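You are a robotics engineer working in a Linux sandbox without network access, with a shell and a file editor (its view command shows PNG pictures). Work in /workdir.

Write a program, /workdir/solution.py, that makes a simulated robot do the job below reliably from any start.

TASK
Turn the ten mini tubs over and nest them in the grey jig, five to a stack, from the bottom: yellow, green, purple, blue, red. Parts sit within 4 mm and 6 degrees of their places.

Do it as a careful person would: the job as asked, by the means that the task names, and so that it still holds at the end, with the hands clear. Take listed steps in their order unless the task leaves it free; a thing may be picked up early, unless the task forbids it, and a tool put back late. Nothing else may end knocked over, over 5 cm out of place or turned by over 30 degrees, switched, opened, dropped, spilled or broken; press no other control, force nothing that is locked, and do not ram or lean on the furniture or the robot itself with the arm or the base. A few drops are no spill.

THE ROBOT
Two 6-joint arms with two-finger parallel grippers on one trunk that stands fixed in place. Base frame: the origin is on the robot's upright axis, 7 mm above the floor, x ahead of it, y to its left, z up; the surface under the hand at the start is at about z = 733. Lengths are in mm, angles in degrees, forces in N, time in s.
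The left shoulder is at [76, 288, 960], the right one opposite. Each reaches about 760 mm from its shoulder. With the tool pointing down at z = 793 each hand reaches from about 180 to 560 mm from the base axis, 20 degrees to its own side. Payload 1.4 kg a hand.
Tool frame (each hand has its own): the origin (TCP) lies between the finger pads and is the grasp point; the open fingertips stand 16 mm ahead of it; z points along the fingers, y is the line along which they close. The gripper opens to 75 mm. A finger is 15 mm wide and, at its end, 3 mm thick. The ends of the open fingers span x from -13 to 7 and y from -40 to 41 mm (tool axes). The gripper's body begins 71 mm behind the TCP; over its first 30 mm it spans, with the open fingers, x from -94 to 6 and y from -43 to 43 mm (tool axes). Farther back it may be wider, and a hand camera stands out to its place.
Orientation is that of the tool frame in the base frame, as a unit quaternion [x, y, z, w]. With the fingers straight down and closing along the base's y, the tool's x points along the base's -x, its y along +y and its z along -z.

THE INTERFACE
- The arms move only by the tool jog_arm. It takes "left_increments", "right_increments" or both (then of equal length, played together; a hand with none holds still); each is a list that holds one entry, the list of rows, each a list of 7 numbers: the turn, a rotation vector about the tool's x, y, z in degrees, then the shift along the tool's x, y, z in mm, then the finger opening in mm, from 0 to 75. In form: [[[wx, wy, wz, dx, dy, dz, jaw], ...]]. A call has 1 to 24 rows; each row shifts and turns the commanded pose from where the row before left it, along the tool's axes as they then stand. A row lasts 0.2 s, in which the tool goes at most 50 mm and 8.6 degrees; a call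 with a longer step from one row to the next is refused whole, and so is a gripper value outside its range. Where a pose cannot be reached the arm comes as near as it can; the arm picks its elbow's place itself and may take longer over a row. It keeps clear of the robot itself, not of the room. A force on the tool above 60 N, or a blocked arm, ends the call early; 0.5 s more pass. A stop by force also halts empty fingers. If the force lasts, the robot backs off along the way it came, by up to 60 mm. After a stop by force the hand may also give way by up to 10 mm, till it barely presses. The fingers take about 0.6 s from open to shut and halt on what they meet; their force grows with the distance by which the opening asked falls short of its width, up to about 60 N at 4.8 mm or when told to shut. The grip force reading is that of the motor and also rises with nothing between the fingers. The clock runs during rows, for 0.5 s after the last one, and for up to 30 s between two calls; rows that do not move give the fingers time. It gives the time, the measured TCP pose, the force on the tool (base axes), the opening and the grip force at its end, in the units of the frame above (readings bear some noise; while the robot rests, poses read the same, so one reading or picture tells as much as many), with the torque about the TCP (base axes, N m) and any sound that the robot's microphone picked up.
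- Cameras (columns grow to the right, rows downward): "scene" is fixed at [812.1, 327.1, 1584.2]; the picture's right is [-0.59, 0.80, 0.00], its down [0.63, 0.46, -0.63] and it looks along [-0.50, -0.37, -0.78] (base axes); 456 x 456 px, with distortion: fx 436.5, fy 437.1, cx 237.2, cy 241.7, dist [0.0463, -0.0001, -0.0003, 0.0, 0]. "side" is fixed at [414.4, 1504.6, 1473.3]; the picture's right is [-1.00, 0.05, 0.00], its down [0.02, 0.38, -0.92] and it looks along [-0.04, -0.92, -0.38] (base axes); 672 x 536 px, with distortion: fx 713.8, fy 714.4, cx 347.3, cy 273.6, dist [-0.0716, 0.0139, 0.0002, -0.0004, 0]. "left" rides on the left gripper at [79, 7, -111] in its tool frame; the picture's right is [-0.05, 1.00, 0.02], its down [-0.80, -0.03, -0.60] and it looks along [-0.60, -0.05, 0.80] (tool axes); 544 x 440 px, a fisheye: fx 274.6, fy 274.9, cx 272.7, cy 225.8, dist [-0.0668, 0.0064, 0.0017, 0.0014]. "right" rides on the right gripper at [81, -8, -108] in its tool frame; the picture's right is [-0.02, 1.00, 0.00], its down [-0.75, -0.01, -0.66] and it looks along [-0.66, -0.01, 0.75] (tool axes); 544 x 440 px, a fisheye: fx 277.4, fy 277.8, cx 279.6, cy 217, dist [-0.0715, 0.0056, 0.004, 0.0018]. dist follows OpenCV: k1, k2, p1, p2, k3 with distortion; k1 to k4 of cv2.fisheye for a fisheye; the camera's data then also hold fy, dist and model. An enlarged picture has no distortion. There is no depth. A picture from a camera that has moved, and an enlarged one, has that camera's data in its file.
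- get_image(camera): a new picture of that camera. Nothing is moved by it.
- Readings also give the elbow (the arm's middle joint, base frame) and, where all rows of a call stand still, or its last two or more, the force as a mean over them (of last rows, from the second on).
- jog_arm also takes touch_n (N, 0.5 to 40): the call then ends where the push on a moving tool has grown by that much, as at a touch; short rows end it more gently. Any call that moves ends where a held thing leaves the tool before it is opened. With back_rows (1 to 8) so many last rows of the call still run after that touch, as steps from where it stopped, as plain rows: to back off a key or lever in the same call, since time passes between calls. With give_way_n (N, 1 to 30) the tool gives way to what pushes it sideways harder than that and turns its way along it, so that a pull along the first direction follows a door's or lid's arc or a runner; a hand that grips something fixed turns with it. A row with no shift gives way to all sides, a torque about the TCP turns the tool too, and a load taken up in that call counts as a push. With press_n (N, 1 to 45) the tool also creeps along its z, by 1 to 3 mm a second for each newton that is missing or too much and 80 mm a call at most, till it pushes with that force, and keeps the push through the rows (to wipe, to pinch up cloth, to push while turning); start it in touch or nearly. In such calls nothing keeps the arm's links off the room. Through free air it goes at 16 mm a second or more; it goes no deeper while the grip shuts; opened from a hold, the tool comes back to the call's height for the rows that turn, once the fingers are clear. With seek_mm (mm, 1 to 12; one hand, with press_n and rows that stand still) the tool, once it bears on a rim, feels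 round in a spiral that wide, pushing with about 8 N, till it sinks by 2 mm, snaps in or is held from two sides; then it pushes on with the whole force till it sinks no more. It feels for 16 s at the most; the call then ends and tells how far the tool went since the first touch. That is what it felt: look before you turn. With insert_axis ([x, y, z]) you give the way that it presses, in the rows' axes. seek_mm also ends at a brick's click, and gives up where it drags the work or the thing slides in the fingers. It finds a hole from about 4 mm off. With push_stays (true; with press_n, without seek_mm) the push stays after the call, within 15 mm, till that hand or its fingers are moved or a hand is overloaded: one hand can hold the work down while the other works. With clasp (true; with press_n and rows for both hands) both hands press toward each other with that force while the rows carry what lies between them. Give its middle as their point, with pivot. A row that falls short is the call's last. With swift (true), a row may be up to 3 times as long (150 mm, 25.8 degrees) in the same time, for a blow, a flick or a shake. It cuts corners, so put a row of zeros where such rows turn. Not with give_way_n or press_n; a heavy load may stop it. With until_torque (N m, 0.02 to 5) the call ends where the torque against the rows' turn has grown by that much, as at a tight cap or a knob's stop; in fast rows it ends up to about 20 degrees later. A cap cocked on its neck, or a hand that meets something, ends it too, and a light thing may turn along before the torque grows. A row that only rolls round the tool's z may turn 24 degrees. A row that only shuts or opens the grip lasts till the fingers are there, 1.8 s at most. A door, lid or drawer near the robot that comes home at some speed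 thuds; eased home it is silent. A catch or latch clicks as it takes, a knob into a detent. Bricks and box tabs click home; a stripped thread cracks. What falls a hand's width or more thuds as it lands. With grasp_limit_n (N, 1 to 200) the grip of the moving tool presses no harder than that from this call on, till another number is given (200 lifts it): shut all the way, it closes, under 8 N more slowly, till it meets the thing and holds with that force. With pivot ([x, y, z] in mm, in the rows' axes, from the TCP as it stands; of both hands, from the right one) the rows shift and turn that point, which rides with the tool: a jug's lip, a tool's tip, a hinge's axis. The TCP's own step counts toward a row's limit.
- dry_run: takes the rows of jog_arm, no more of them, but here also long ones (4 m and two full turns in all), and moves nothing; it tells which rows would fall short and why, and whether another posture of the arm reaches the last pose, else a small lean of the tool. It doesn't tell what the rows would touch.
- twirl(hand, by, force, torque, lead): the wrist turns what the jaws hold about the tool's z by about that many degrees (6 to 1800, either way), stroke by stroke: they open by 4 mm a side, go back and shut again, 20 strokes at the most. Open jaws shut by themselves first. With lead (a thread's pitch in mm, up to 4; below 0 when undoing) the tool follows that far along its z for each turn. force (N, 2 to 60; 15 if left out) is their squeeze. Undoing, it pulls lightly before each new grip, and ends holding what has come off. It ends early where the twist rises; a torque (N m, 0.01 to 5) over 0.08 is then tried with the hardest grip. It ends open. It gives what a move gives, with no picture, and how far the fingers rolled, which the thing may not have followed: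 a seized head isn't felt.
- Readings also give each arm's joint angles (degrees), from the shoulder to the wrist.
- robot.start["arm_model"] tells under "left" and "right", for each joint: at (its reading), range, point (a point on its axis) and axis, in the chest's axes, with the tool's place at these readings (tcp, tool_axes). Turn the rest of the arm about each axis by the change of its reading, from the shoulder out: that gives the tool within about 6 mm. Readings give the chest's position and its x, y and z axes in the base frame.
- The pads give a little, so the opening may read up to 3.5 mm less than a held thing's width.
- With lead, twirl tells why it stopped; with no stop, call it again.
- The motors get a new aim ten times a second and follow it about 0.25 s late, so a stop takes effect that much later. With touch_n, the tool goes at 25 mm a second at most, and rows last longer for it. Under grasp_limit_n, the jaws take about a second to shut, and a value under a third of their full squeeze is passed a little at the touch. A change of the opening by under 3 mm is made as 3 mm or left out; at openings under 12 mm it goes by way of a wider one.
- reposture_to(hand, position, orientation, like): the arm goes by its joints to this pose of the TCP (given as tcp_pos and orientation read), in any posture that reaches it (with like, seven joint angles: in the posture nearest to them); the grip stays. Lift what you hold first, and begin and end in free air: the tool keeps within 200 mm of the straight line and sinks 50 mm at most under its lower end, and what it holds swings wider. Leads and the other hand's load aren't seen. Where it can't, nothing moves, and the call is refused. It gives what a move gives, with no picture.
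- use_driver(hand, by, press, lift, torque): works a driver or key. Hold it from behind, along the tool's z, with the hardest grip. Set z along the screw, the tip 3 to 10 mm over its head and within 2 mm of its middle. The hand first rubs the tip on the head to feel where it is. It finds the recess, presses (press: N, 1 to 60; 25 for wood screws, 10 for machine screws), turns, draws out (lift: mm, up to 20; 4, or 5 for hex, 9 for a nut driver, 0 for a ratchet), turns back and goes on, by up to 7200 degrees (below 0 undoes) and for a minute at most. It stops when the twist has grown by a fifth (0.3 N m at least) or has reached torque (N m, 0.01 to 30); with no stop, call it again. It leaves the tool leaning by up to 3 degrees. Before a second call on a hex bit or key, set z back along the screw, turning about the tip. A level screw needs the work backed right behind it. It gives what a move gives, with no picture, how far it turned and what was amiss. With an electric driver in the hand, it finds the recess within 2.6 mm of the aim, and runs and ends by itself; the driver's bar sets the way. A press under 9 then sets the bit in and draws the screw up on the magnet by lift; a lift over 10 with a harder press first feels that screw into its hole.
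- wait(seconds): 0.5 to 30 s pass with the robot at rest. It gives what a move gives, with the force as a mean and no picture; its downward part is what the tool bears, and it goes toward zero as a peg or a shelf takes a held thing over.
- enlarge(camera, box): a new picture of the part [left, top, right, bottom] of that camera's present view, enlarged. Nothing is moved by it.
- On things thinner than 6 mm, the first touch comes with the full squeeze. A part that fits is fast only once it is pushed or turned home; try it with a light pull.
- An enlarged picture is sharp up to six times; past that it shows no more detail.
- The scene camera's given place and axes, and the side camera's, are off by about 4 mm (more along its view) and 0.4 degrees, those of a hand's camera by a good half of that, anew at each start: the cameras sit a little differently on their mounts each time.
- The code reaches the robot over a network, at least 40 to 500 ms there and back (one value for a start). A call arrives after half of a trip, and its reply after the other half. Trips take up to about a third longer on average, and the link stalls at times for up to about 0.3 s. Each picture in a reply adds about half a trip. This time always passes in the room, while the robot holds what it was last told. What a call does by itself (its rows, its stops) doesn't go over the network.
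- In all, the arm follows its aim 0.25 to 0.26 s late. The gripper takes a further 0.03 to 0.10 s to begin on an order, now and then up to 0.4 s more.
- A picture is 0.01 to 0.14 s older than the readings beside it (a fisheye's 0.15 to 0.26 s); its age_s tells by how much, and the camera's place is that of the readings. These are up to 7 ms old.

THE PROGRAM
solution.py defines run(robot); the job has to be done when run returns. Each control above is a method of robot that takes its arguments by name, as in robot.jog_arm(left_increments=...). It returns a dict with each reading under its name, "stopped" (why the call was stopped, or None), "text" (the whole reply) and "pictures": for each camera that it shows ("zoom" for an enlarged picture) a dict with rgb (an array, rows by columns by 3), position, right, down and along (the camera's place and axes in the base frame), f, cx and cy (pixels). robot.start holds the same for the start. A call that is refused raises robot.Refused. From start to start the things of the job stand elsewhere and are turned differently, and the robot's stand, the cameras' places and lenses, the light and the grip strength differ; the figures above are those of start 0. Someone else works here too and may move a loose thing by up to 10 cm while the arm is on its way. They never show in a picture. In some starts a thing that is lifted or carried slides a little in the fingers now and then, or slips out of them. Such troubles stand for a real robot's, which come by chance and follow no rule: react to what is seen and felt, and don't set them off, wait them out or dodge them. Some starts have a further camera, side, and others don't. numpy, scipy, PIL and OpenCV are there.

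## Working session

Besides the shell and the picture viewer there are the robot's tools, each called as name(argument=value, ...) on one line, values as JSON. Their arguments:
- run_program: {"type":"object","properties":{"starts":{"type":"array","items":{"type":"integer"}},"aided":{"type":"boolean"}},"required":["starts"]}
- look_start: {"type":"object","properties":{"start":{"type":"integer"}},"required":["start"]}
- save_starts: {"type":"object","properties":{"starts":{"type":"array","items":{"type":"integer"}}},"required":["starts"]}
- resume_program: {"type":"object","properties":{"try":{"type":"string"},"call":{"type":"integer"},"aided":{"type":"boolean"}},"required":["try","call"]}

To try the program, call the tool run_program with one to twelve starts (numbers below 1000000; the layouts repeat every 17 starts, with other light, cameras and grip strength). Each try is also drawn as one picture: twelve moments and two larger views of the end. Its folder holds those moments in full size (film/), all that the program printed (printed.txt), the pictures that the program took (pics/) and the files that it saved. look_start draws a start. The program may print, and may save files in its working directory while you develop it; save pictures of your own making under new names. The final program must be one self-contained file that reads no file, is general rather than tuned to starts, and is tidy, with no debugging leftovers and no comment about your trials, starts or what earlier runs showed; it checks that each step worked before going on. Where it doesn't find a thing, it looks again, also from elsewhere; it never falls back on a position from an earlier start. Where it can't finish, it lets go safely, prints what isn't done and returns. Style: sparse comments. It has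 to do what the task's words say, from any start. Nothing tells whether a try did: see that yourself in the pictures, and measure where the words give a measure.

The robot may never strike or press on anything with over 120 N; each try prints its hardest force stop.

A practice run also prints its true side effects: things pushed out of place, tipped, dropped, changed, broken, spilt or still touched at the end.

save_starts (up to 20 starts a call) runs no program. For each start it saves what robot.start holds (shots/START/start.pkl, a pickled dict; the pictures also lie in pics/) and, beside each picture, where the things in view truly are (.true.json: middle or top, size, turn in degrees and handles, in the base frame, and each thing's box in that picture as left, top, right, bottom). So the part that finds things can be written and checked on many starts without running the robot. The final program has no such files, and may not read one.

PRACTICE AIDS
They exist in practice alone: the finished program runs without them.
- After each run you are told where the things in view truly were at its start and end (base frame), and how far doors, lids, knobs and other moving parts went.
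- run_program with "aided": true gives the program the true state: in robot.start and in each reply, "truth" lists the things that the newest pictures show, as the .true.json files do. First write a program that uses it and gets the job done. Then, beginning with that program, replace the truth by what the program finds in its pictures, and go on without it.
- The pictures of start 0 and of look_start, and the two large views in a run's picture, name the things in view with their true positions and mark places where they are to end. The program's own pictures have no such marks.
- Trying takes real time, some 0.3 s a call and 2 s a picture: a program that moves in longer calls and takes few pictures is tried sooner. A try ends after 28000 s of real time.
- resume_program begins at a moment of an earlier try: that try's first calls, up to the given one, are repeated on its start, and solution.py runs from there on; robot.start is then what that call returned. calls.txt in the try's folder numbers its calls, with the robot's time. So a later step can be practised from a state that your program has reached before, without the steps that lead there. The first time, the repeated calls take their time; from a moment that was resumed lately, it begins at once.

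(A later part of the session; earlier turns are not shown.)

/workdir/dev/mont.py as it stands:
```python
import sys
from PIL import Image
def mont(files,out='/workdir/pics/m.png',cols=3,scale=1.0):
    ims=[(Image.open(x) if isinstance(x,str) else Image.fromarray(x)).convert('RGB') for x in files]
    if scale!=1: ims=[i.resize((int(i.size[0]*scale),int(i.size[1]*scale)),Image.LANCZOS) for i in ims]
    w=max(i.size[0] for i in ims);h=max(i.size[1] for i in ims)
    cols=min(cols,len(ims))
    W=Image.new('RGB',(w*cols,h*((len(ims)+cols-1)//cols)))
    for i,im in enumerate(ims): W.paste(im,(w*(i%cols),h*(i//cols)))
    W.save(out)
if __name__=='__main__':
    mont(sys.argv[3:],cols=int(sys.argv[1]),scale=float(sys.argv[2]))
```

```bash
cd /workdir/dev && cat src/45_bench.py
```

```text
DOWN = turn(y=180)
SHELF = Shape([box((-80, 165), (-428, 428), (800, 862))], spacing=500)  # the slab that carries the arms
AREA = (150, 870, -720, 720)  # what either hand may reach
MIDDLE = (250, 700, -290, 290)  # what both may reach
LOOKOUTS = ((280, 240, 1035, 10), (400, 200, 985, 5), (330, 430, 1020, 10), (260, 170, 965, -10))  # x, y, z, pitch
SEEN, SURE = 0.36, 0.45  # scores of a fit


class Tub:
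    def __init__(self, colour, T):
        self.colour, self.T, self.in_hand = colour, T, None


def best(fits):
    return max(fits, key=lambda found: found.score, default=Fit(np.eye(4), 0.0, 0.0, 0.0))


class Bench(Rig):
    """What lies where, as far as the cameras have shown it."""

    def __init__(self, robot):
        super().__init__(robot)
        self.jig, self.loose, self.stacks = None, [], {1: 0, -1: 0}
        self.hues = {camera: dict(HUES) for camera in robot.start["pictures"]}
        self.lookouts = cycle(LOOKOUTS)
        self.set_scale(1.0)

    def set_scale(self, scale):
        self.scale, self.half = scale, TUB * scale
        self.tub_shape, self.jig_shape = tub_shape(scale), jig_shape(scale)

    def seat(self, pocket, level=None):
        """A nested tub's pose in the jig's frame; without a level, that of the next one."""
        level = self.stacks[pocket] if level is None else level
        return shift(0, pocket * POCKET_Y * self.scale, self.half[2] + level * NEST_STEP * self.scale) @ turn(z=180)

    def open_pockets(self):
        return [pocket for pocket, count in self.stacks.items() if count == min(self.stacks.values())]

    def nested(self, jig):
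        return [jig @ self.seat(pocket, level) for pocket, count in self.stacks.items() for level in range(count)]

    def missing(self, colour):
        nested = sum(count > ORDER.index(colour) for count in self.stacks.values())
        return 2 - nested - sum(tub.colour == colour for tub in self.loose)

    def behind(self, view, poses):
        """The same view, with what tubs at these poses hide left out."""
        view = copy(view)
        view.blockers = view.blockers + [(self.tub_shape, T, 2.0) for T in poses]
        return view

    def stances(self, tilts):
        """Poses of a tub on the table, turned all ways round."""
        poses = []
        for tilt in tilts:
            lowest = apply(tilt, np.vstack(self.tub_shape.solids))[:, 2].min()
            angles = range(0, 180 if abs(tilt[2, 2]) > 0.99 else 360, 10)
            poses += [shift(z=TABLE_Z - lowest) @ turn(z=angle) @ tilt for angle in angles]
        return poses

    def hand_view(self, arm):
        view = self.look(arm.name)
        arm.locate(view.T @ inv(arm.mount))
        view.blockers = [(finger_shape(arm.opening), arm.tool, 2.0), (SHELF, np.eye(4), 0.0)]
        return view

    def match(self, view, colour, near, spread, guesses=4):
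        """Fit a tub near a pose, and keep up with how this camera renders its colour."""
        known = self.hues[view.camera]
        found = fit(view, self.tub_shape, near, spread, known[colour], guesses)
        hue = inner_hue(view, found.T)
        if hue is None or colour_of(hue) != colour:
            return found._replace(score=0.0)
        if hue_gap(hue, known[colour]) > 5:
            found = best([found, fit(view, self.tub_shape, found.T, np.multiply(spread, 0.5), hue, 1)])
        if found.score > SURE:
            known[colour] = hue
        return found

    def see(self, view, colour, near, spread):
        found = self.match(view, colour, near, spread, 6)
        if found.score < SURE:
            found = best([found, self.match(view, colour, near, np.multiply(spread, 2), 16)])
        if found.score < SEEN:
            raise Trouble(f"a {colour} tub is not where it was expected")
        return found.T

    def see_jig(self, view, near, spread):
        found = Fit(near, 0.0, 0.0, 0.0)
        for factor, guesses in ((1, 8), (2, 24)):
            wide = np.multiply(spread, factor)
            rough = fit(self.behind(view, self.nested(near)), self.jig_shape, near, wide, None, guesses).T
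            found = best([found, fit(self.behind(view, self.nested(rough)), self.jig_shape, rough, FINE, None)])
            if found.score > SURE:
                break
        if found.score < 0.3:
            raise Trouble("the jig is not where it was expected")
        return found.T

    def sightings(self, view, colour, stances, area, spread, count):
        likely = search(view, self.tub_shape, stances, area, view.paint(colour), count)
        fits = [self.match(view, colour, T, spread, 2) for T in likely]
        return [found for found in fits if found.score > 0.25 and found.cover > 0.4]

    def search_jig(self, view, area, spread):
        stances = [shift(z=TABLE_Z + PLATE[2]) @ turn(z=angle) for angle in range(-90, 90, 6)]
        likely = search(view, self.jig_shape, stances, area, view.likeness(None), 4)
        return best(fit(view, self.jig_shape, T, spread, None) for T in likely)

    def look_out(self):
        """Views of the table from the scene camera and from both hands, each time from another place."""
        x, y, z, pitch = next(self.lookouts)
        for arm in sorted(self.arms, key=lambda arm: arm.side * arm.tool[1, 3]):
            arm.jaw = OPEN
            self.follow({arm: arm.travel(shift(x, y * arm.side, z) @ turn(y=-pitch) @ DOWN)})
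        return [self.look("scene")] + [self.hand_view(arm) for arm in self.arms]

    def align(self, view, arm):
        """Correct a hand camera's pose by the jig that it shows."""
        with suppress(Trouble):
            if arm.skew is None:
                near = self.search_jig(view, around(self.jig, 140), ROUGH).T
            else:
                near = view.T @ inv(view.T @ arm.skew) @ self.jig
            arm.skew = inv(view.T) @ self.jig @ inv(self.see_jig(view, near, (8, 8, 8, 2, 2, 2))) @ view.T
            note("skew", arm.name, arm.skew)
        if arm.skew is not None:
            view.T = view.T @ arm.skew
            view.blockers[0] = (finger_shape(arm.opening), view.T @ inv(arm.mount), 2.0)

    def gauge(self, views):
        """The size of the things, from how large the tubs look in the fixed camera."""
        sizes = []
        for view, colour in product(views, ORDER):
            eye = view.T[:3, 3]
            for T in search(view, self.tub_shape, self.stances([DOWN]), AREA, view.paint(colour), 2):
                trials = (pose(T[:3, :3], eye + (T[:3, 3] - eye) * k) for k in (0.93, 0.965, 1, 1.035, 1.07))
                found = best(self.match(view, colour, near, (8, 8, 8, 0.5, 0.5, 4), 1) for near in trials)
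                sizes.append((found.score * found.cover, (eye[2] - T[2, 3]) / (eye[2] - found.T[2, 3])))
        sizes = [size for score, size in sorted(sizes)[-7:] if score > 0.3]
        if sizes:
            self.set_scale(self.scale * np.median(sizes))

    def survey(self):
        scenes = [View("scene", self.robot.start)]
        for _ in LOOKOUTS:
            scene, *hands = self.look_out()
            scenes.append(scene)
            self.gauge(scenes)
            jig = best(self.search_jig(view, MIDDLE, (4, 4, 1, 0.1, 0.1, 3)) for view in scenes)
            if jig.score < 0.3:
                jig = best(self.search_jig(view, MIDDLE, ROUGH) for view in hands)
            if jig.score > 0.3:
                break
        else:
            raise Trouble("the jig was not found")
        self.jig = jig.T
        note("scale", self.scale, "jig", jig.score, self.jig)
        for view, arm in zip(hands, self.arms):
            self.align(view, arm)
        for colour in ORDER:
            self.collect(scenes + hands, colour, self.stances([DOWN]), (5, 5, 4, 1.5, 1.5, 4), 5)

    def collect(self, views, colour, stances, spread, count):
        """Add the missing tubs of a colour, taking the poses on which the views agree best."""
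        views = [self.behind(view, self.nested(self.jig)) for view in views]
        rated = []
        for view in views:
            for found in self.sightings(view, colour, stances, AREA, spread, count):
                fits = [found] + [self.match(v, colour, found.T, (6, 6, 6, 2, 2, 2), 1) for v in views if v is not view]
                rated.append((norm([other.score * min(1, 1.3 * other.cover) for other in fits], 3), found.T))
        for rating, T in sorted(rated, key=lambda item: -item[0]):
            if all(gap(T, tub.T)[0] > 70 for tub in self.loose if tub.colour == colour):
                note("   ", colour, rating, T, "TAKEN" if rating > SEEN and self.missing(colour) else "rejected")
                if rating < SEEN or not self.missing(colour):
                    break
                self.loose.append(Tub(colour, T))

    def find(self, colour):
        """Look for the tubs of a colour anew, however they may lie."""
        for _ in LOOKOUTS:
            scene, *hands = self.look_out()
            for view, arm in zip(hands, self.arms):
                self.align(view, arm)
            self.collect([scene] + hands, colour, self.stances(RESTING), LOOSE, 8)
            if any(tub.colour == colour for tub in self.loose):
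                return
        raise Trouble(f"a {colour} tub was not found")


def around(T, reach):
    return T[0, 3] - reach, T[0, 3] + reach, T[1, 3] - reach, T[1, 3] + reach


RESTING = (DOWN, turn(), turn(x=74), turn(y=73))
FINE, LOOSE, ROUGH = (3, 3, 3, 2, 2, 2), (8, 8, 8, 7, 7, 7), (12, 12, 12, 4, 4, 5)
```

```bash
cd /workdir/dev && cat src/50_job.py; cat tail.py
```

```text
Plan = namedtuple("Plan", "cost arm grasp")
BASE_DEPTH, RIM_DEPTH = 22.0, 20.0
# Pitches of the hand, each with how far from the tub's middle it then grips.
REACHES = ((-20, -15), (-10, -10), (0, -5), (10, 0), (20, 8), (27, 18), (34, 27), (42, 33))


class Job(Bench):
    def park(self, arm):
        goal = shift(340, 400 * arm.side, 1000) @ turn(y=-25) @ DOWN
        if gap(arm.tool, goal)[0] > 30:
            self.follow({arm: arm.travel(goal)}, rest=0)

    def base_grasp(self, pitch, along):
        """Tool pose in a tub's frame for a grip across its base."""
        return shift(along, 0, BASE_DEPTH - self.half[2]) @ turn(y=-pitch) @ shift(z=-TIP)

    def rim_grasp(self, wall, pitch, along):
        """Tool pose in a tub's frame for a pinch of one long wall."""
        tips = shift(along, wall * (self.half[1] - 6.5), self.half[2] - RIM_DEPTH)
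        return tips @ turn(x=180 - wall * DRAFT) @ turn(y=-pitch) @ shift(z=-TIP)

    def strain(self, arm, tool, tub=None):
        """Cost of working at a tool pose, for joints near their ends and for things in the hand's way."""
        ease = arm.ease(tool, shift(z=90) @ tool)
        if ease < 1:
            return np.inf
        camera = arm.mount[:3, 3]
        probes = apply(tool, np.r_[camera + box(*[(-12, 12)] * 3), box((-94, -45, 6), (-45, 0, 45), [-71])])
        room = np.minimum(probes[:, 2] - TABLE_Z, SHELF.distance(probes) - 8)
        for T in self.nested(self.jig) + [other.T for other in self.loose if other is not tub]:
            room = np.minimum(room, self.tub_shape.distance(apply(inv(T), probes)))
        return max(0, 16 - ease) ** 2 / 8 + max(0, 20 - room.min()) ** 2 / 12

    def best_pocket(self, arm, grasp, tub):
        """Cost and pocket for setting down a tub that is held like this."""
        options = []
        for pocket in self.open_pockets():
            cost = self.strain(arm, self.jig @ self.seat(pocket) @ grasp, tub)
            options.append((cost + 15 * (pocket != arm.side) + 3 * (grasp[1, 3] * pocket > 0), pocket))
        return min(options)

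    def plan_place(self, arm, tub):
        plans = []
        for wall, (pitch, along) in product((1, -1), ((10, 22), (20, 22), (27, 27), (34, 32), (42, 36))):
            grasp = self.rim_grasp(wall, pitch, along)
            plans.append(Plan(self.best_pocket(arm, grasp, tub)[0] + 0.4 * abs(pitch - 20), arm, grasp))
        return min(plans, key=lambda plan: plan.cost)

    def plan_pick(self, tub):
        plans = []
        for arm in self.arms:
            onward = min(self.plan_place(self.other(arm), tub).cost, 60)
            for flip, (pitch, along) in product((turn(), turn(z=180)), REACHES):
                if tub.T[2, 2] < 0:
                    grasps = [(self.base_grasp(pitch, along), onward)]
                else:
                    pinches = [self.rim_grasp(wall, pitch, along) for wall in (1, -1)]
                    grasps = [(grasp, min(self.best_pocket(arm, grasp, tub)[0], 60)) for grasp in pinches]
                for grasp, cost in grasps:
                    tool = tub.T @ flip @ grasp
                    cost += self.strain(arm, tool, tub) + 0.3 * abs(pitch - 15) + 8 * tool[0, 0]
                    plans.append(Plan(cost - arm.side * (tool[1, 3] - self.jig[1, 3]) / 15, arm, flip @ grasp))
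        plan = min(plans, key=lambda plan: plan.cost)
        if plan.cost == np.inf:
            raise Trouble(f"a {tub.colour} tub is out of reach")
        note("plan", plan.arm.name, plan.cost, plan.grasp)
        return plan

    def approach(self, tub):
        """Bring a hand over a tub, following it if it has been moved; gives the plan and the pose seen."""
        for _ in range(4):
            _, arm, grasp = self.plan_pick(tub)
            self.park(self.other(arm))
            arm.jaw = OPEN
            self.follow({arm: arm.travel(shift(z=90) @ tub.T @ grasp)})
            view = self.hand_view(arm)
            found = self.match(view, tub.colour, tub.T, ROUGH, 10)
            if found.score < SURE:
                others = self.sightings(view, tub.colour, self.stances(RESTING), around(tub.T, 140), LOOSE, 10)
                found = best([found] + others)
                note("searched", found.score, found.T)
            if found.score < SEEN:
                break
            T = alike(found.T, tub.T)
            distance, angle = gap(T, tub.T)
            if distance < 45 and angle < 15 and arm.ease(T @ grasp, shift(z=60) @ T @ grasp) > 0.5:
                return arm, grasp, T, view
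            tub.T = T
        raise Trouble(f"a {tub.colour} tub is not where it was seen")

    def take(self, arm, tub, grasp, T):
        """Close in on a tub that was just seen at T, grip it and check the grip."""
        by_rim = grasp[2, 2] < 0
        outside = shift(z=RIM_DEPTH + 12 if by_rim else -BASE_DEPTH - 12) @ grasp
        arm.jaw = 44.0 if by_rim else OPEN
        for _ in range(3):
            self.go(arm, T @ outside, within=2.5)
            T = self.see(self.hand_view(arm), tub.colour, T, (4, 4, 4, 2, 2, 2))
            note("outside", inv(T @ outside) @ arm.tool)
            if abs((inv(T @ outside) @ arm.tool)[1, 3]) < (8 if by_rim else 3.5):
                break
        self.go(arm, T @ grasp, 8, within=2)
        self.grip(arm, 0)
        width = 6.2 * self.scale if by_rim else 2 * BASE[1] * self.scale + 7
        note("gripped", arm.opening, width)
        if abs(arm.opening - width) > (4 if by_rim else 6):
            raise Trouble(f"the fingers did not close properly on a {tub.colour} tub")
        T = self.see(self.hand_view(arm), tub.colour, T, (4, 4, 4, 3, 3, 3))
        tub.in_hand, arm.load = inv(arm.tool) @ T, tub
        if tub.in_hand[0, 0] < 0:
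            tub.in_hand = tub.in_hand @ turn(z=180)
        note("taken", grasp @ inv(arm.tool) @ T)

    def see_load(self, arm):
        """Look where the held tub sits in the fingers now."""
        view, tub = self.hand_view(arm), arm.load
        tub.T = self.see(view, tub.colour, arm.tool @ tub.in_hand, (4, 2, 4, 2, 4, 1.5))
        if max(gap(tub.in_hand, inv(arm.tool) @ tub.T)) > 3.5: note("slid", inv(tub.in_hand) @ inv(arm.tool) @ tub.T)
        tub.in_hand = inv(arm.tool) @ tub.T
        return view

    def meeting(self, giver, give, taker, take):
        """A tub's pose between the hands that leaves both wrists room to adjust."""

        def place(u):
            x, y, z, yaw, tilt, roll = np.array([420, 0, 1060, 0, -90, 0]) + u * [50, 50, 50, 15, 10, 20]
            return shift(x, y * giver.side, z) @ turn(z=yaw * giver.side) @ turn(y=roll) @ turn(x=tilt * giver.side) @ DOWN

        def cost(u):
            T = place(u)
            giving = giver.ease(T @ give, T @ shift(z=-45) @ give)
            taking = taker.ease(*(T @ shift(z=65) @ turn(x=error) @ take for error in (-5, 5)))
            return u @ u - min(giving + 5, taking, 16)

        options = {"initial_simplex": np.eye(7, 6), "maxfev": 400}
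        found = minimize(cost, np.zeros(6), method="Nelder-Mead", options=options)
        note("meeting", found.x, found.x @ found.x - found.fun)
        return place(found.x)

    def hand_over(self, giver):
        taker, tub = self.other(giver), giver.load
        grasp = self.plan_place(taker, tub).grasp
        place = self.meeting(giver, inv(tub.in_hand), taker, grasp)
        self.follow({giver: giver.travel(place @ inv(tub.in_hand))})
        self.see_load(giver)
        away = tub.T @ shift(z=-45) @ inv(tub.in_hand)
        taker.jaw = 44.0
        self.follow({taker: taker.swing(pose(place[:3, :3], tub.T[:3, 3]) @ shift(z=65) @ grasp)})
        self.take(taker, tub, grasp, self.see(self.hand_view(taker), tub.colour, tub.T, (12, 12, 12, 5, 5, 6)))
        giver.load = None
        self.grip(giver, OPEN)
        self.follow({giver: giver.line(away)}, 14, rest=0)
        self.park(giver)
        return taker

    def offset(self, arm, pocket, spread):
        """The held tub's pose relative to its seat, from one picture of both."""
        view = self.see_load(arm)
        arm.jig = self.see_jig(self.behind(view, [arm.load.T]), arm.jig, spread)
        note("over seat", inv(arm.jig @ self.seat(pocket)) @ arm.load.T)
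        return inv(arm.jig @ self.seat(pocket)) @ arm.load.T

    def place(self, arm):
        tub = arm.load
        cost, pocket = self.best_pocket(arm, inv(tub.in_hand), tub)
        note("pocket", arm.name, pocket, cost, inv(tub.in_hand))
        if cost > 100:
            raise Trouble(f"a {tub.colour} tub cannot be set in the jig as it is held")
        first = self.stacks[pocket] == 0
        entry = (12 if first else 2 * TUB[2] - NEST_STEP) * self.scale + 5
        if arm.jig is None:
            arm.jig = self.jig

        def over_seat(x, y, z):
            return arm.jig @ self.seat(pocket) @ shift(x, y, z) @ inv(tub.in_hand)

        self.follow({arm: arm.travel(over_seat(0, 0, entry + 40))})
        self.offset(arm, pocket, (12, 12, 10, 3, 3, 3))
        drift = np.zeros(2)
        for _ in range(3):
            for _ in range(4):
                self.go(arm, over_seat(*-drift, entry), 10, within=1.5)
                error = self.offset(arm, pocket, FINE)[:2, 3] + drift
                if np.abs(error).max() < (1.8 if first else 4):
                    break
            depth = self.half[2] - apply(inv(tub.in_hand), (7, 0, TIP))[2]
            self.go(arm, over_seat(*-drift, -1 if first else max(3, depth + 2 - NEST_STEP)), 8)
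            if not first:
                break
            *error, height = self.offset(arm, pocket, FINE)[:3, 3]
            if height < 5.5 or np.abs(error).max() < 1.8:
                break
            drift += 0.7 * np.array(error)
        self.release(arm)
        view = self.hand_view(arm)
        arm.jig = self.see_jig(self.behind(view, [arm.jig @ self.seat(pocket)]), arm.jig, FINE)
        T = self.see(self.behind(view, self.nested(arm.jig)), tub.colour, arm.jig @ self.seat(pocket), (4, 4, 4, 4, 3, 2))
        if not self.count_in(inv(arm.jig) @ T):
            raise Trouble(f"a {tub.colour} tub did not sink into its seat")

    def count_in(self, on_jig):
        """Add a tub to a stack if this pose in the jig's frame is its seat."""
        for pocket in self.open_pockets():
            distance, angle = gap(on_jig, self.seat(pocket))
            if distance < 40: note("RESULT", self.stacks[pocket], inv(self.seat(pocket)) @ on_jig)
            if distance < 5 and min(angle, 180 - angle) < 5:
                self.stacks[pocket] += 1
                return True
        return False

    def release(self, arm):
        """Open the fingers and draw them out of or off the tub."""
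        tub, arm.load = arm.load, None
        self.grip(arm, min(arm.opening + 24, OPEN))
        up = unit(UP - arm.tool[2, 1] * arm.tool[:3, 1])
        self.go(arm, shift(*65 * up) @ arm.tool)

    def put_down(self, arm):
        """Set the held tub on a free spot where one stood before."""
        tub, options = arm.load, []
        stance = DOWN if tub.in_hand[2, 2] > 0 else turn(z=180)
        for (x, y), yaw in product(self.spots, (0, -25, 25)):
            T = shift(x, y, TABLE_Z + self.half[2]) @ turn(z=yaw) @ stance
            crowding = sum(max(0, 150 - gap(T, other.T)[0]) for other in self.loose)
            cost = self.strain(arm, T @ inv(tub.in_hand)) + crowding + norm((x - 400, y - 150 * arm.side)) / 20
            options.append((cost + abs(yaw) / 10, T @ inv(tub.in_hand)))
        sag = 10 if arm.jig is None else arm.jig[2, 3] - self.jig[2, 3]
        goal = shift(z=sag) @ min(options, key=lambda option: option[0])[1]
        self.park(self.other(arm))
        self.follow({arm: arm.travel(shift(z=80) @ goal)}, rest=0)
        self.go(arm, goal, 10)
        self.release(arm)

    def free_hands(self):
        """Draw empty hands back and put down what the others hold."""
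        for arm in sorted(self.arms, key=lambda arm: arm.load is not None):
            with suppress(Trouble):
                if arm.load:
                    self.grip(arm, 0)
                    if arm.opening > 2:
                        self.put_down(arm)
                        continue
            with suppress(Trouble):
                arm.load = None
                self.grip(arm, min(arm.opening + 30, OPEN))
                if abs(arm.tool[1, 3]) < 150 or arm.tool[2, 3] < TABLE_Z + 150:
                    self.go(arm, arm.tool @ shift(z=-40))

    def deliver(self, tub):
        arm, grasp, T, view = self.approach(tub)
        self.loose.remove(tub)
        if T[2, 2] > 0.95 and gap(T, self.jig)[0] < 150:
            jig = self.see_jig(self.behind(view, [T]), self.jig, ROUGH)
            if self.count_in(inv(jig) @ T):
                return
        self.take(arm, tub, grasp, T)
        self.follow({arm: arm.line(shift(z=60) @ arm.tool)}, 20, rest=0)
        if T[2, 2] < 0:
            arm = self.hand_over(arm)
        self.place(arm)

    def work(self):
        self.survey()
        self.spots = [tub.T[:2, 3] for tub in self.loose]
        troubles = 0
        while min(self.stacks.values()) < len(ORDER):
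            colour = ORDER[min(self.stacks.values())]
            note("=====", colour)
            if not any(tub.colour == colour for tub in self.loose):
                self.find(colour)
            try:
                tubs = [tub for tub in self.loose if tub.colour == colour]
                self.deliver(min(tubs, key=lambda tub: gap(tub.T, self.jig)[0]))
            except Trouble as trouble:
                note("TROUBLE", trouble)
                troubles += 1
                if troubles > 6:
                    raise
                self.free_hands()
                self.loose = [tub for tub in self.loose if tub.colour != colour]


def run(robot):
    job = Job(robot)
    try:
        job.work()
    except Trouble as trouble:
        print(f"Not done: {10 - sum(job.stacks.values())} of the ten tubs are not nested ({trouble}).")
        job.free_hands()
    for arm in job.arms:
        with suppress(Trouble):
            job.park(arm)


# ---- development only ----
import pickle as _pk, os as _os, sys as _sys, traceback as _tb
_log = open("log.txt", "w"); _rec = []; _state = {"t": 0}
def _fmt(x):
    if isinstance(x, np.ndarray) and x.shape == (4, 4): return f"{np.round(x[:3,3],1).tolist()}{np.round(rotvec(x[:3,:3]),1).tolist()}".replace(",", "")
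    if isinstance(x, np.ndarray): return str(np.round(x, 1).tolist()).replace(",", "")
    if isinstance(x, (float, np.floating)): return f"{x:.3g}" if abs(x) < 1 else f"{x:.4g}"
    return str(x)
def note(*a):
    print(f"{len(_rec):3d} t{_state['t']:.0f}", *map(_fmt, a), file=_log, flush=True)
class _Spy:
    def __init__(s, robot): s._r = robot; s.start = robot.start; s.Refused = robot.Refused
    def __getattr__(s, name):
        def call(**k):
            try: r = getattr(s._r, name)(**k)
            except s.Refused as e: note("!! refused", name, str(e)[:200]); raise
            _rec.append((name, k, r)); _state["t"] = r.get("t", _state["t"])
            x = [l for l in r["text"].split("\n") if not l.startswith(("left_", "right_", "chest", "t:", "taken", "every row")) and "joints allow" not in l and "of its own" not in l]
            if x or r["stopped"]: note("!!", name, str(x)[:200])
            return r
        return call
_fit = fit; _fits = []
def fit(view, shape, start, spread, hue, guesses=4, **k):
    F = _fit(view, shape, start, spread, hue, guesses, **k)
    if guesses > 2:
        fr = _sys._getframe(1)
        while fr.f_code.co_name in ('match','see','<listcomp>','<genexpr>','see_jig'): fr = fr.f_back
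        kind = "tub" if len(shape.solids) == 2 else "jig"
        note("     fit", fr.f_code.co_name, kind, F.score, F.edges, F.cover, inv(start) @ F.T)
        def px(T):
            eye = view.T[:3, 3]; seen = shape.edges_from(apply(inv(T), eye)); P = apply(T, shape.points[seen]); keep = np.ones(len(P), bool)
            for o, pl, m in view.blockers: keep &= ~o.crossed(apply(inv(pl), eye), apply(inv(pl), P), margin=m)
            return view.project(P[keep]).astype(np.float32)
        _fits.append(dict(call=getattr(view, "_call", 0), who=fr.f_code.co_name, kind=kind, start=start, spread=spread, hue=hue, T=F.T, score=F[1:], px=px(F.T), px0=px(start)))
    return F
_vinit = View.__init__
def _vi(s, *a, **k): _vinit(s, *a, **k); s._call = len(_rec)
View.__init__ = _vi
_run = run
def run(robot):
    try: _run(_Spy(robot))
    except Exception: print(_tb.format_exc()[-900:]); note(_tb.format_exc())
    finally:
        for _, _, r in _rec:
            for p in r["pictures"].values(): p.pop("rgb", None)
        _pk.dump(dict(start=robot.start, rec=_rec, fits=_fits), open("rec.pkl", "wb"))
```

```bash
cd /workdir && ls; ls runs* tries* 2>/dev/null | tail -30; cd dev; cat sm.sh lg.sh ov.py rl.py t15.py; df -h /workdir | tail -1
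```

```text
dev
pics
runs
shots
solution.py
start0
006_start4
007_start4
007_start6
007_start7
008_start1
009_start1
010_start1
011_start4
011_start6
011_start7
012_start1
013_start1
014_start0
014_start14
014_start2
014_start3
014_start5
014_start8
015_start0
015_start14
015_start2
015_start3
015_start5
015_start8
016_start0
016_start14
016_start2
016_start3
016_start5
016_start8
#!/bin/bash
# summary of runs: ./sm.sh 014
for d in /workdir/runs/$1*; do echo "## $d"; grep -E "${2:-scale|!!|TROUBLE|Error|searched|slid}" $d/log.txt | cut -c1-170; grep RESULT $d/log.txt | awk '{printf "%s ", $4}'; tail -1 $d/log.txt | cut -c1-60; done
#!/bin/bash
awk -v a=$2 -v b=$3 '$1>=a && $1<=b' /workdir/runs/$1/log.txt | cut -c1-150 | sed 's/  */ /g'
import sys,numpy as np,cv2
from mont import mont
from rl import Run
k=1;ims=[]
for a in sys.argv[1:]:
    if 'start' in a: R=Run(a);name=a;continue
    if a.startswith('x'): k=float(a[1:]);continue
    c=int(a);im=R.rgb(c)
    if im.shape[0]==440: im=im[:330]
    im=cv2.resize((255*(im/255)**0.75).astype(np.uint8),None,fx=k,fy=k,interpolation=cv2.INTER_CUBIC)
    for kind in ('tub','jig'):
        fs=[f for f in R.fits if f['call']==c and f['kind']==kind]
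        if fs:
            f=max(fs,key=lambda f:f['score'][0])
            for x,y in np.round((f['px']+.5)*k-.5).astype(int):
                if 0<=x<im.shape[1] and 0<=y<im.shape[0]: im[y:y+1+(k>1.2),x:x+1+(k>1.2)]=(255,255,255) if kind=='tub' else (0,255,255)
    cv2.putText(im,f'{name[9:]}:{c}',(5,20),0,0.6,(255,255,0),2);ims.append(im)
mont(ims,cols=min(len(ims),max(1,int(1700/ims[0].shape[1]))))
import pickle,glob,numpy as np
from PIL import Image
class Run:
    def __init__(s,name):
        s.d=sorted(glob.glob(f'/workdir/runs/{name}'))[-1];R=pickle.load(open(s.d+'/rec.pkl','rb'));s.start,s.rec,s.fits=R['start'],R['rec'],R['fits']
        fs=sorted((f for f in glob.glob(s.d+'/pics/*.png') if '/000_' not in f),key=lambda f:int(f.split('/')[-1].split('_')[0]))
        calls=[i+1 for i,(n,k,r) in enumerate(s.rec) if r['pictures']]
        if len(fs)!=len(calls): print('pics',len(fs),'calls',len(calls))
        s.file=dict(zip(calls,fs))
    def rgb(s,c): return np.array(Image.open(s.file[c]).convert('RGB')) if c else np.array(s.start['pictures']['scene']['rgb'])
    def cam(s,c): return list(s.rec[c-1][2]['pictures'])[0]
    def pic(s,c): return dict(list(s.rec[c-1][2]['pictures'].values())[0],rgb=s.rgb(c))
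    def reading(s,c):
        while 'left_opening' not in s.rec[c-1][2]: c-=1
        return s.rec[c-1][2]
exec(open('load.py').read())
from rl import Run
import cProfile,pstats
def note(*a): print(*[show(x) if getattr(x,'shape',0)==(4,4) else (round(x,3) if isinstance(x,float) else x) for x in a])
def replay(name,first=1):
    R=Run(name);calls=iter(c for c in sorted(R.file) if c>=first)
    class Rb:
        start=R.start
        def get_image(camera):
            c=next(calls);assert R.cam(c)==camera,(c,camera);return {'pictures':{camera:R.pic(c)}}
    j=Job(Rb);j.follow=lambda *a,**k:None
    return R,j
if __name__=='__main__':
    note=lambda *a:None
    R,j=replay('015_start8');cProfile.run('j.survey()','/tmp/p');pstats.Stats('/tmp/p').sort_stats('cumtime').print_stats(22)
    mont([Run(f'015_start{s}').rgb(c) for s in (0,8,14) for c in (3,4,5)],cols=3)
/dev/vda        252G  2.0G   80G   3% /
```

```bash
cd /workdir/dev && ./lg.sh 016_start2 0 70 | cut -c1-190
```

```text
 5 t5 fit best jig 0.436 0.586 1 [1.9 -3.8 -1.4][0.1 0.1 -0.2]
 5 t5 fit best jig 0.133 0.214 1 [1.4 -0.4 0.3][0.0 0.0 2.1]
 5 t5 fit best jig 0.146 0.212 1 [2.2 0.5 0.5][-0.0 0.0 1.4]
 5 t5 fit best jig 0.138 0.214 1 [3.1 0.8 0.1][0.0 -0.0 0.1]
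 5 t5 fit best jig 0.439 0.591 1 [1.9 -3.7 -1.4][0.1 0.1 -0.3]
 5 t5 fit best jig 0.157 0.251 1 [1.6 -3.6 0.3][-0.0 -0.0 2.2]
 5 t5 fit best jig 0.151 0.24 1 [3.0 -6.6 -0.2][0.0 -0.0 1.8]
 5 t5 fit best jig 0.126 0.228 1 [2.1 2.6 -0.2][-0.0 -0.0 3.9]
 5 t5 scale 0.991 jig 0.439 [575.1 -114.1 739.1][0.1 0.0 -12.3]
 5 t5 fit best jig 0.4 0.52 0.728 [1.8 -0.3 1.4][0.4 -1.0 3.9]
 5 t5 fit best jig 0.242 0.308 0.397 [0.1 -12.0 1.4][0.9 -0.9 0.9]
 5 t5 fit best jig 0.221 0.298 0.445 [1.8 -0.1 9.0][-3.8 -6.2 1.4]
 5 t5 fit best jig 0.212 0.292 0.828 [2.0 -14.7 3.1][3.0 3.1 14.9]
 5 t5 fit align jig 0.401 0.52 0.728 [-0.0 0.0 0.0][0.0 -0.0 0.1]
 5 t5 fit align jig 0.401 0.52 0.728 [-0.0 0.0 0.0][0.0 -0.0 0.0]
 5 t5 fit align jig 0.401 0.52 0.728 [0.0 -0.0 -0.0][0.0 -0.0 0.1]
 5 t5 fit align jig 0.401 0.52 0.728 [-0.0 0.0 0.0][0.0 -0.0 -0.0]
 5 t5 skew left [0.3 -2.7 -10.1][1.1 1.2 -1.3]
 5 t5 fit best jig 0.431 0.562 0.803 [9.6 12.8 -20.4][-0.6 3.1 0.4]
 5 t5 fit best jig 0.209 0.29 0.763 [1.1 28.1 3.4][4.2 -2.3 1.4]
 5 t5 fit best jig 0.195 0.274 0.922 [9.1 11.6 -1.7][-3.4 -6.9 -1.1]
 5 t5 fit best jig 0.196 0.274 0.986 [0.4 15.8 9.4][4.1 -1.1 -5.9]
 5 t5 fit align jig 0.442 0.563 0.803 [0.6 0.3 -0.6][0.1 -0.0 0.0]
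 5 t5 fit align jig 0.442 0.563 0.803 [0.0 0.0 -0.0][0.0 -0.0 0.0]
 5 t5 fit align jig 0.446 0.565 0.791 [0.5 0.3 -0.5][0.2 -0.1 0.1]
 5 t5 fit align jig 0.445 0.565 0.791 [0.0 0.0 -0.0][0.0 -0.0 0.0]
 5 t5 skew right [9.4 -6.1 -7.5][-2.9 -1.0 -0.0]
 5 t5 yellow 0.943 [642.0 67.8 761.6][179.0 -9.7 0.6] TAKEN
 5 t5 yellow 0.826 [637.0 -466.0 760.9][4.5 179.5 0.3] TAKEN
 5 t5 green 0.964 [541.1 298.6 761.5][176.0 -36.8 0.1] TAKEN
 5 t5 green 0.96 [421.5 -182.1 760.7][92.3 -154.5 0.9] TAKEN
 5 t5 purple 1.125 [476.6 170.0 764.8][-175.4 40.0 0.8] TAKEN
 5 t5 purple 1.02 [538.9 -331.2 766.3][-10.0 178.5 -1.0] TAKEN
 5 t5 blue 1.043 [695.7 233.2 756.8][4.7 179.3 -1.0] TAKEN
 5 t5 blue 0.828 [380.2 -331.9 760.3][178.3 -21.5 0.5] TAKEN
 5 t5 red 1.147 [452.0 9.5 761.5][-101.6 148.5 -0.3] TAKEN
 5 t5 red 0.789 [393.6 -487.0 765.1][173.4 -45.2 2.2] TAKEN
 5 t5 ===== yellow
 5 t5 plan left -11.52 [-35.9 0.0 -19.0][52.6 -0.0 172.1]
 8 t40 fit approach tub 0.639 0.738 1 [4.6 4.6 -10.7][1.7 0.7 1.4]
 10 t43 fit take tub 0.595 0.729 1 [-1.8 1.2 -0.8][-0.1 0.2 0.3]
 10 t43 outside [-3.1 2.0 1.5][-0.6 -0.1 -0.8]
 12 t48 gripped 62 63.88
 13 t48 fit take tub 0.501 0.691 0.907 [2.8 3.1 1.5][-0.4 2.3 0.3]
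 13 t48 taken [4.6 1.9 0.7][-0.3 2.4 0.0]
 14 t50 meeting [0.2 0.1 0.6 -0.0 -1.1 0.0] 16
 16 t55 fit see_load tub 0.386 0.617 0.919 [0.2 -0.5 2.0][0.1 3.8 -0.2]
 16 t55 fit see_load tub 0.416 0.697 0.929 [-1.6 0.5 9.4][-0.2 10.3 -0.3]
 16 t55 slid [-1.6 0.5 9.4][-0.2 10.3 -0.3]
 18 t60 fit hand_over tub 0.454 0.597 0.959 [-8.3 17.7 -33.3][3.2 -7.1 -6.2]
 20 t64 fit take tub 0.294 0.624 0.864 [-1.8 1.0 2.8][0.1 -1.1 0.5]
 20 t64 fit take tub 0.293 0.624 0.864 [-1.7 1.0 2.8][0.1 -1.1 0.5]
 20 t64 TROUBLE a yellow tub is not where it was expected
 28 t85 ===== yellow
 33 t92 fit align jig 0.464 0.593 0.861 [-4.4 -1.0 3.1][-0.1 -0.2 0.0]
 33 t92 fit align jig 0.464 0.593 0.861 [-0.3 0.2 0.3][0.0 0.0 0.0]
 33 t92 skew left [-0.3 0.2 -4.6][1.3 1.3 -1.2]
 33 t92 fit align jig 0.51 0.642 0.855 [-3.9 2.6 4.2][-0.0 0.0 0.2]
 33 t92 fit align jig 0.511 0.642 0.855 [-0.1 -0.0 0.1][-0.0 0.0 -0.0]
 33 t92 skew right [6.4 -7.9 -2.7][-3.0 -1.1 0.2]
 33 t92 yellow 0.843 [637.8 73.2 762.3][2.7 177.4 0.1] TAKEN
 33 t92 yellow 0.62 [638.1 -475.5 762.9][4.8 178.4 -1.3] TAKEN
 33 t92 yellow 0.393 [361.6 -10.6 788.7][59.3 56.0 -70.5] rejected
 33 t92 plan left -13.28 [35.9 0.0 -19.0][0.0 -34.0 0.0]
 36 t109 fit approach tub 0.591 0.681 1 [-5.2 -3.4 -13.5][-0.0 1.1 -0.9]
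 39 t114 fit take tub 0.614 0.749 1 [1.9 -1.0 2.9][-0.3 0.2 -0.0]
 39 t114 outside [-3.8 1.4 -2.8][0.3 -0.3 -0.3]
 42 t120 gripped 63.1 63.88
 43 t120 fit take tub 0.475 0.693 0.929 [-2.6 -0.8 0.8][0.2 -2.2 1.1]
 43 t120 taken [-3.3 -2.4 -3.3][0.4 -2.6 1.2]
 44 t123 meeting [0.0 0.1 0.5 -0.1 -1.0 0.0] 16
 47 t129 fit see_load tub 0.366 0.568 0.929 [-0.2 0.1 4.9][-0.6 6.7 -0.7]
 47 t129 fit see_load tub 0.525 0.755 0.939 [-0.1 0.7 15.8][-0.4 17.8 -0.5]
 47 t129 slid [-0.1 0.7 15.8][-0.5 17.8 -0.7]
 49 t134 fit hand_over tub 0.45 0.6 0.97 [-2.4 18.5 -39.9][5.2 -15.0 -5.5]
 49 t134 fit hand_over tub 0.488 0.605 0.97 [-2.4 18.2 -40.6][4.6 -15.0 -5.6]
 52 t139 fit take tub 0.268 0.602 0.86 [-4.0 0.9 4.2][-1.4 -0.3 0.3]
 52 t139 fit take tub 0.271 0.602 0.86 [-4.0 0.9 4.2][-1.5 -0.3 0.3]
 52 t139 TROUBLE a yellow tub is not where it was expected
 60 t161 ===== yellow
 65 t169 fit align jig 0.432 0.576 1 [-0.7 6.5 -19.1][1.4 0.9 -0.1]
 65 t169 fit align jig 0.443 0.575 1 [0.4 -0.3 -0.3][0.0 0.1 -0.0]
 65 t169 fit align jig 0.441 0.575 1 [1.4 4.6 -20.9][1.3 0.9 -0.2]
 65 t169 fit align jig 0.444 0.574 1 [0.1 -0.1 -0.1][0.0 -0.0 -0.0]
 65 t169 skew left [3.9 -3.5 -13.5][0.7 0.4 -2.4]
 65 t169 fit align jig 0.476 0.618 0.974 [2.0 18.1 7.2][1.5 0.3 -0.3]
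 65 t169 fit align jig 0.49 0.62 0.974 [0.3 0.5 -0.4][0.1 -0.0 0.0]
 65 t169 skew right [-1.6 -8.8 -8.9][-2.7 -1.9 -1.3]
 65 t169 yellow 0.88 [621.9 79.1 764.8][-4.1 179.1 -1.1] TAKEN
 65 t169 yellow 0.734 [639.6 -476.3 761.6][179.9 -5.4 2.5] TAKEN
 65 t169 yellow 0.299 [250.1 -630.7 767.4][19.9 100.8 132.1] rejected
 65 t169 plan left -13.65 [35.9 0.0 -19.0][0.0 -34.0 0.0]
 68 t188 fit approach tub 0.625 0.724 1 [-8.4 -10.0 -9.8][-1.1 -0.6 1.7]
```

```bash
cd /workdir/dev && for r in 014 015 016; do ./sm.sh $r " plan |slid|TROUBLE|gripped|RESULT|!!" | cut -c1-130 | sed 's/  */ /g'; done | head -230
```

```text
## /workdir/runs/014_start0
## /workdir/runs/014_start14
## /workdir/runs/014_start2
## /workdir/runs/014_start3
## /workdir/runs/014_start5
## /workdir/runs/014_start8
## /workdir/runs/015_start0
 5 t5 plan left -20.33 [2.8 0.0 -21.8][0.0 -10.0 0.0]

## /workdir/runs/015_start14
 5 t6 plan left -18.19 [-13.5 0.0 -19.3][31.3 -0.0 177.3]

## /workdir/runs/015_start2
 5 t5 plan left -12.14 [-35.9 0.0 -18.7][52.6 -0.0 172.1]

## /workdir/runs/015_start3
 5 t5 plan left -14.78 [25.3 0.0 -20.5][0.0 -27.0 0.0]

## /workdir/runs/015_start5
 5 t5 plan left -18.81 [13.5 0.0 -23.0][0.0 -20.0 0.0]

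## /workdir/runs/015_start8
 5 t6 plan left -18.96 [-2.8 0.0 -20.8][15.7 -0.0 179.3]

## /workdir/runs/016_start0
 5 t5 plan left -20.33 [2.8 0.0 -21.8][0.0 -10.0 0.0]
 14 t49 gripped 61.9 64.48
 26 t75 gripped 5.7 6.208
 32 t90 slid [4.7 1.1 5.0][1.8 1.9 0.7]
 42 t105 RESULT 0 [0.8 1.0 0.6][0.4 0.1 0.2]
 42 t105 plan right -27.28 [-2.8 0.0 -21.8][15.7 -0.0 179.3]
 49 t120 gripped 63.2 64.48
 54 t129 slid [-7.0 -0.3 4.8][0.3 0.3 0.8]
 62 t149 gripped 6.5 6.208
 68 t162 slid [-1.4 -0.6 -3.9][-4.3 -0.3 0.6]
 78 t178 RESULT 0 [0.2 -1.2 -0.0][0.1 0.1 -0.0]
 78 t178 plan right 39.57 [2.8 0.0 -21.8][0.0 -10.0 0.0]
 82 t189 !! jog_arm ["right hand out of reach, approached as far as the arm can: row 3 (row 3: the arm would meet the robot's body
 84 t191 TROUBLE a move fell short
 92 t204 plan right 32.34 [2.8 0.0 -21.8][0.0 -10.0 0.0]
 96 t216 !! jog_arm ["right hand out of reach, approached as far as the arm can: row 3 (row 3: the arm would meet the robot's body
 98 t218 TROUBLE a move fell short
106 t230 plan right 32.96 [13.5 0.0 -21.1][0.0 -20.0 0.0]
110 t242 !! jog_arm ["right hand out of reach, approached as far as the arm can: row 3 (row 3: the arm would meet the robot's body
112 t244 TROUBLE a move fell short
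120 t257 plan right 33.77 [13.5 0.0 -21.1][0.0 -20.0 0.0]
124 t272 !! jog_arm ["right hand out of reach, approached as far as the arm can: row 3 (row 3: the arm would meet the robot's body
125 t273 !! refused reposture_to it found no way there; nothing moved
125 t273 TROUBLE a move fell short
133 t286 plan right 48.35 [2.8 0.0 -21.8][0.0 -10.0 0.0]
137 t302 !! jog_arm ["right hand out of reach, approached as far as the arm can: row 3 (row 3: the arm would meet the robot's body
139 t304 TROUBLE a move fell short
147 t316 plan right 31.47 [2.8 0.0 -21.8][0.0 -10.0 0.0]
151 t329 !! jog_arm ["right hand out of reach, approached as far as the arm can: row 3 (row 3: the arm would meet the robot's body
153 t331 TROUBLE a move fell short
161 t343 plan right 31.56 [2.8 0.0 -21.8][0.0 -10.0 0.0]
165 t355 !! jog_arm ["right hand out of reach, approached as far as the arm can: row 4 (row 4: the arm would meet the robot's body
167 t357 TROUBLE a move fell short
0 0 167 t357 TROUBLE a move fell short
## /workdir/runs/016_start14
 5 t6 plan left -18.33 [-13.5 0.0 -19.3][31.3 -0.0 177.3]
 16 t51 gripped 58.1 60.9
 21 t59 slid [2.1 -0.0 1.7][-0.3 -4.4 -0.4]
 25 t67 TROUBLE a yellow tub is not where it was expected
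 38 t94 plan right 19.37 [-25.3 36.4 20.3][-3.2 152.5 -13.3]
 41 t116 TROUBLE a yellow tub is out of reach
 49 t129 plan left -21.95 [-35.9 36.2 19.4][-3.9 145.5 -12.7]
 55 t158 !! jog_arm ['the left forearm leant on something, up to 9 N']
 56 t159 !! jog_arm ['the left forearm leant on something, up to 6 N']
 57 t163 gripped 5.5 5.822
 58 t163 TROUBLE a yellow tub is not where it was expected
 66 t175 plan right -0.486 [2.8 36.6 21.8][169.4 -1.3 -14.8]
 69 t199 TROUBLE a yellow tub is out of reach
 77 t212 plan left 14.99 [-43.7 35.9 18.0][-4.6 137.6 -12.0]
 83 t249 !! jog_arm ['the left forearm leant on something, up to 10 N']
 84 t253 gripped 6.3 5.822
 85 t253 TROUBLE a yellow tub is not where it was expected
 87 t255 !! jog_arm ["left hand out of reach, approached as far as the arm can: row 1 (row 1: the arm would meet the robot's body;
 87 t255 !! refused reposture_to it found no way there; nothing moved
 94 t264 plan left -16.03 [-35.9 36.2 19.4][-3.9 145.5 -12.7]
104 t306 gripped 5.9 5.822
105 t306 TROUBLE a yellow tub is not where it was expected
107 t309 !! jog_arm ["left hand out of reach, approached as far as the arm can: row 3 (row 3: the arm would meet the robot's body;
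115 t318 plan left -26.28 [-13.5 36.5 21.1][-2.5 159.4 -13.9]
122 t352 gripped 5.9 5.822
152 t391 RESULT 0 [0.4 -0.5 1.5][0.0 -0.2 -0.2]
152 t391 plan right -11.89 [-2.8 0.0 -20.1][15.7 -0.0 179.3]
159 t406 gripped 57.4 60.9
164 t415 slid [-1.6 1.1 -0.5][2.4 -12.5 -0.3]
173 t433 gripped 7.4 5.822
177 t441 TROUBLE a yellow tub cannot be set in the jig as it is held
0 177 t441 TROUBLE a yellow tub cannot be set in the jig as it
## /workdir/runs/016_start2
 5 t5 plan left -11.52 [-35.9 0.0 -19.0][52.6 -0.0 172.1]
 12 t48 gripped 62 63.88
 16 t55 slid [-1.6 0.5 9.4][-0.2 10.3 -0.3]
 20 t64 TROUBLE a yellow tub is not where it was expected
 33 t92 plan left -13.28 [35.9 0.0 -19.0][0.0 -34.0 0.0]
 42 t120 gripped 63.1 63.88
 47 t129 slid [-0.1 0.7 15.8][-0.5 17.8 -0.7]
 52 t139 TROUBLE a yellow tub is not where it was expected
 65 t169 plan left -13.65 [35.9 0.0 -19.0][0.0 -34.0 0.0]
 74 t198 gripped 63.1 63.88
 78 t206 slid [0.2 0.8 14.6][-0.7 16.8 -0.9]
 83 t216 TROUBLE a yellow tub is not where it was expected
 96 t246 plan left -13.47 [35.9 0.0 -19.0][0.0 -34.0 0.0]
107 t285 gripped 63.7 63.88
111 t293 slid [-0.0 0.6 15.0][-0.4 17.3 -0.9]
113 t298 TROUBLE a yellow tub is not where it was expected
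126 t327 plan left -13 [35.9 0.0 -19.0][0.0 -34.0 0.0]
136 t366 gripped 62.2 63.88
140 t374 slid [-1.5 -0.2 8.5][0.0 9.7 0.2]
145 t384 TROUBLE a yellow tub is not where it was expected
158 t412 plan left -13.25 [35.9 0.0 -19.0][0.0 -34.0 0.0]
168 t446 gripped 62.3 63.88
172 t453 slid [-0.0 0.2 15.9][-0.3 17.9 -0.3]
177 t464 TROUBLE a yellow tub is not where it was expected
190 t493 plan left -13.38 [35.9 0.0 -19.0][0.0 -34.0 0.0]
199 t523 gripped 61.6 63.88
204 t532 slid [-0.5 0.1 16.8][-0.3 18.6 0.0]
209 t542 TROUBLE a yellow tub is not where it was expected
209 t542 TROUBLE a yellow tub is not where it was expected
## /workdir/runs/016_start3
 5 t5 plan left -15 [25.3 0.0 -20.5][0.0 -27.0 0.0]
 15 t47 gripped 65.8 64.82
 20 t55 slid [-3.1 -0.1 2.1][0.1 -1.8 0.1]
 25 t64 TROUBLE a yellow tub is not where it was expected
 38 t91 plan left -12.48 [25.3 0.0 -20.5][0.0 -27.0 0.0]
 43 t105 TROUBLE something holds the left hand back
 51 t116 plan left -14.16 [25.3 0.0 -20.5][0.0 -27.0 0.0]
 61 t138 gripped 67.3 64.82
 66 t146 slid [-3.3 -0.1 1.9][0.2 -2.2 0.3]
 71 t154 TROUBLE a yellow tub is not where it was expected
 84 t183 plan left -14.19 [25.3 0.0 -20.5][0.0 -27.0 0.0]
 94 t204 gripped 65.8 64.82
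104 t221 TROUBLE a yellow tub is not where it was expected
117 t249 plan left -14.54 [25.3 0.0 -20.5][0.0 -27.0 0.0]
128 t272 gripped 67.5 64.82
133 t280 slid [-3.1 0.1 1.9][0.3 -1.8 0.0]
137 t288 TROUBLE a yellow tub is not where it was expected
150 t316 plan left -14.48 [25.3 0.0 -20.5][0.0 -27.0 0.0]
160 t338 gripped 65.6 64.82
165 t347 slid [-3.0 -0.1 1.8][-0.1 -2.7 0.1]
169 t354 TROUBLE a yellow tub is not where it was expected
182 t382 plan left -14.64 [25.3 0.0 -20.5][0.0 -27.0 0.0]
185 t393 plan left -20.14 [25.3 0.0 -20.5][0.0 -27.0 0.0]
193 t407 gripped 66.7 64.82
203 t424 TROUBLE a yellow tub is not where it was expected
203 t424 TROUBLE a yellow tub is not where it was expected
## /workdir/runs/016_start5
 5 t5 plan left -18.65 [13.5 0.0 -23.0][0.0 -20.0 0.0]
 15 t53 gripped 67.7 68.51
 26 t79 gripped 6.5 6.644
 62 t138 RESULT 0 [1.6 -0.4 0.6][0.2 0.2 0.5]
 62 t138 plan right -23.5 [35.9 0.0 -21.3][0.0 -34.0 0.0]
 73 t160 gripped 68.7 68.51
 77 t168 slid [-6.8 -0.4 1.7][0.1 0.8 -0.2]
 85 t188 gripped 6.5 6.644
102 t220 RESULT 0 [0.8 0.8 -1.9][0.2 -3.2 -0.7]
102 t220 plan right -5.926 [13.5 0.0 -23.0][0.0 -20.0 0.0]
115 t246 gripped 69.9 68.51
127 t275 gripped 6.3 6.644
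141 t304 RESULT 1 [-0.3 0.7 -2.6][0.5 -2.5 -0.5]
141 t304 plan left -29.63 [-5.0 0.0 -24.0][0.0 0.0 0.0]
149 t321 gripped 69.9 68.51
154 t331 slid [0.3 -1.7 2.4][4.3 -2.3 -0.5]
160 t348 gripped 6.5 6.644
174 t378 RESULT 1 [-0.2 0.0 -3.1][-0.3 -2.9 0.5]
174 t378 plan right -14.28 [25.3 0.0 -22.3][0.0 -27.0 0.0]
180 t391 gripped 69.7 68.51
192 t418 gripped 6.5 6.644
205 t445 RESULT 2 [2.1 -0.5 2.6][-0.1 -0.2 -0.4]
205 t445 plan left -22.29 [2.8 0.0 -23.8][0.0 -10.0 0.0]
211 t458 gripped 68.7 68.51
216 t468 slid [-2.2 0.1 3.0][-0.1 -1.5 -0.1]
226 t490 gripped 6.5 6.644
238 t516 RESULT 2 [-2.2 -1.4 -1.9][-0.4 -3.1 0.0]
238 t516 plan right -24.15 [2.8 0.0 -23.8][0.0 -10.0 0.0]
249 t536 gripped 70 68.51
260 t561 gripped 6.3 6.644
273 t588 RESULT 3 [1.4 1.6 1.6][-0.2 -0.7 -0.1]
273 t588 plan left -26.03 [13.5 0.0 -23.0][0.0 -20.0 0.0]
279 t602 gripped 69.4 68.51
290 t628 gripped 6.5 6.644
304 t656 RESULT 3 [-4.5 -2.3 -3.7][0.2 -5.1 0.1]
304 t656 TROUBLE a blue tub did not sink into its seat
0 0 1 1 2 2 3 3 327 t700 skew right [-12.7 21.7 -17.6][5.4 -0.7 2.5]
## /workdir/runs/016_start8
 5 t6 plan left -18.94 [-2.8 0.0 -20.8][15.7 -0.0 179.3]
 14 t54 gripped 60.8 62.35
 19 t65 slid [-3.2 0.4 2.6][0.5 -0.9 0.2]
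 24 t76 TROUBLE a yellow tub is not where it was expected
 37 t108 plan left -18.33 [2.8 0.0 -20.8][0.0 -10.0 0.0]
 44 t130 gripped 61.1 62.35
 49 t140 slid [-3.0 -0.2 2.3][-0.1 -1.0 -0.1]
 53 t150 TROUBLE a yellow tub is not where it was expected
 66 t182 plan left -18.84 [2.8 0.0 -20.8][0.0 -10.0 0.0]
 76 t209 gripped 59.8 62.35
 81 t220 slid [-2.9 -0.3 8.7][-0.4 -1.4 0.4]
 85 t229 TROUBLE a yellow tub is not where it was expected
 98 t262 plan left -18.74 [2.8 0.0 -20.8][0.0 -10.0 0.0]
105 t287 gripped 61.1 62.35
110 t297 slid [-3.1 -0.2 4.4][-0.9 -1.2 -0.4]
114 t307 TROUBLE a yellow tub is not where it was expected
127 t340 plan left -18.97 [2.8 0.0 -20.8][0.0 -10.0 0.0]
135 t366 gripped 61.4 62.35
144 t386 TROUBLE a yellow tub is not where it was expected
157 t418 plan left -18.69 [2.8 0.0 -20.8][0.0 -10.0 0.0]
164 t441 gripped 60.8 62.35
173 t461 TROUBLE a yellow tub is not where it was expected
186 t494 plan left -18.52 [2.8 0.0 -20.8][0.0 -10.0 0.0]
194 t521 gripped 60.3 62.35
199 t531 slid [-2.9 -0.2 5.4][-1.4 -1.2 -0.4]
204 t543 TROUBLE a yellow tub is not where it was expected
204 t543 TROUBLE a yellow tub is not where it was expected
```

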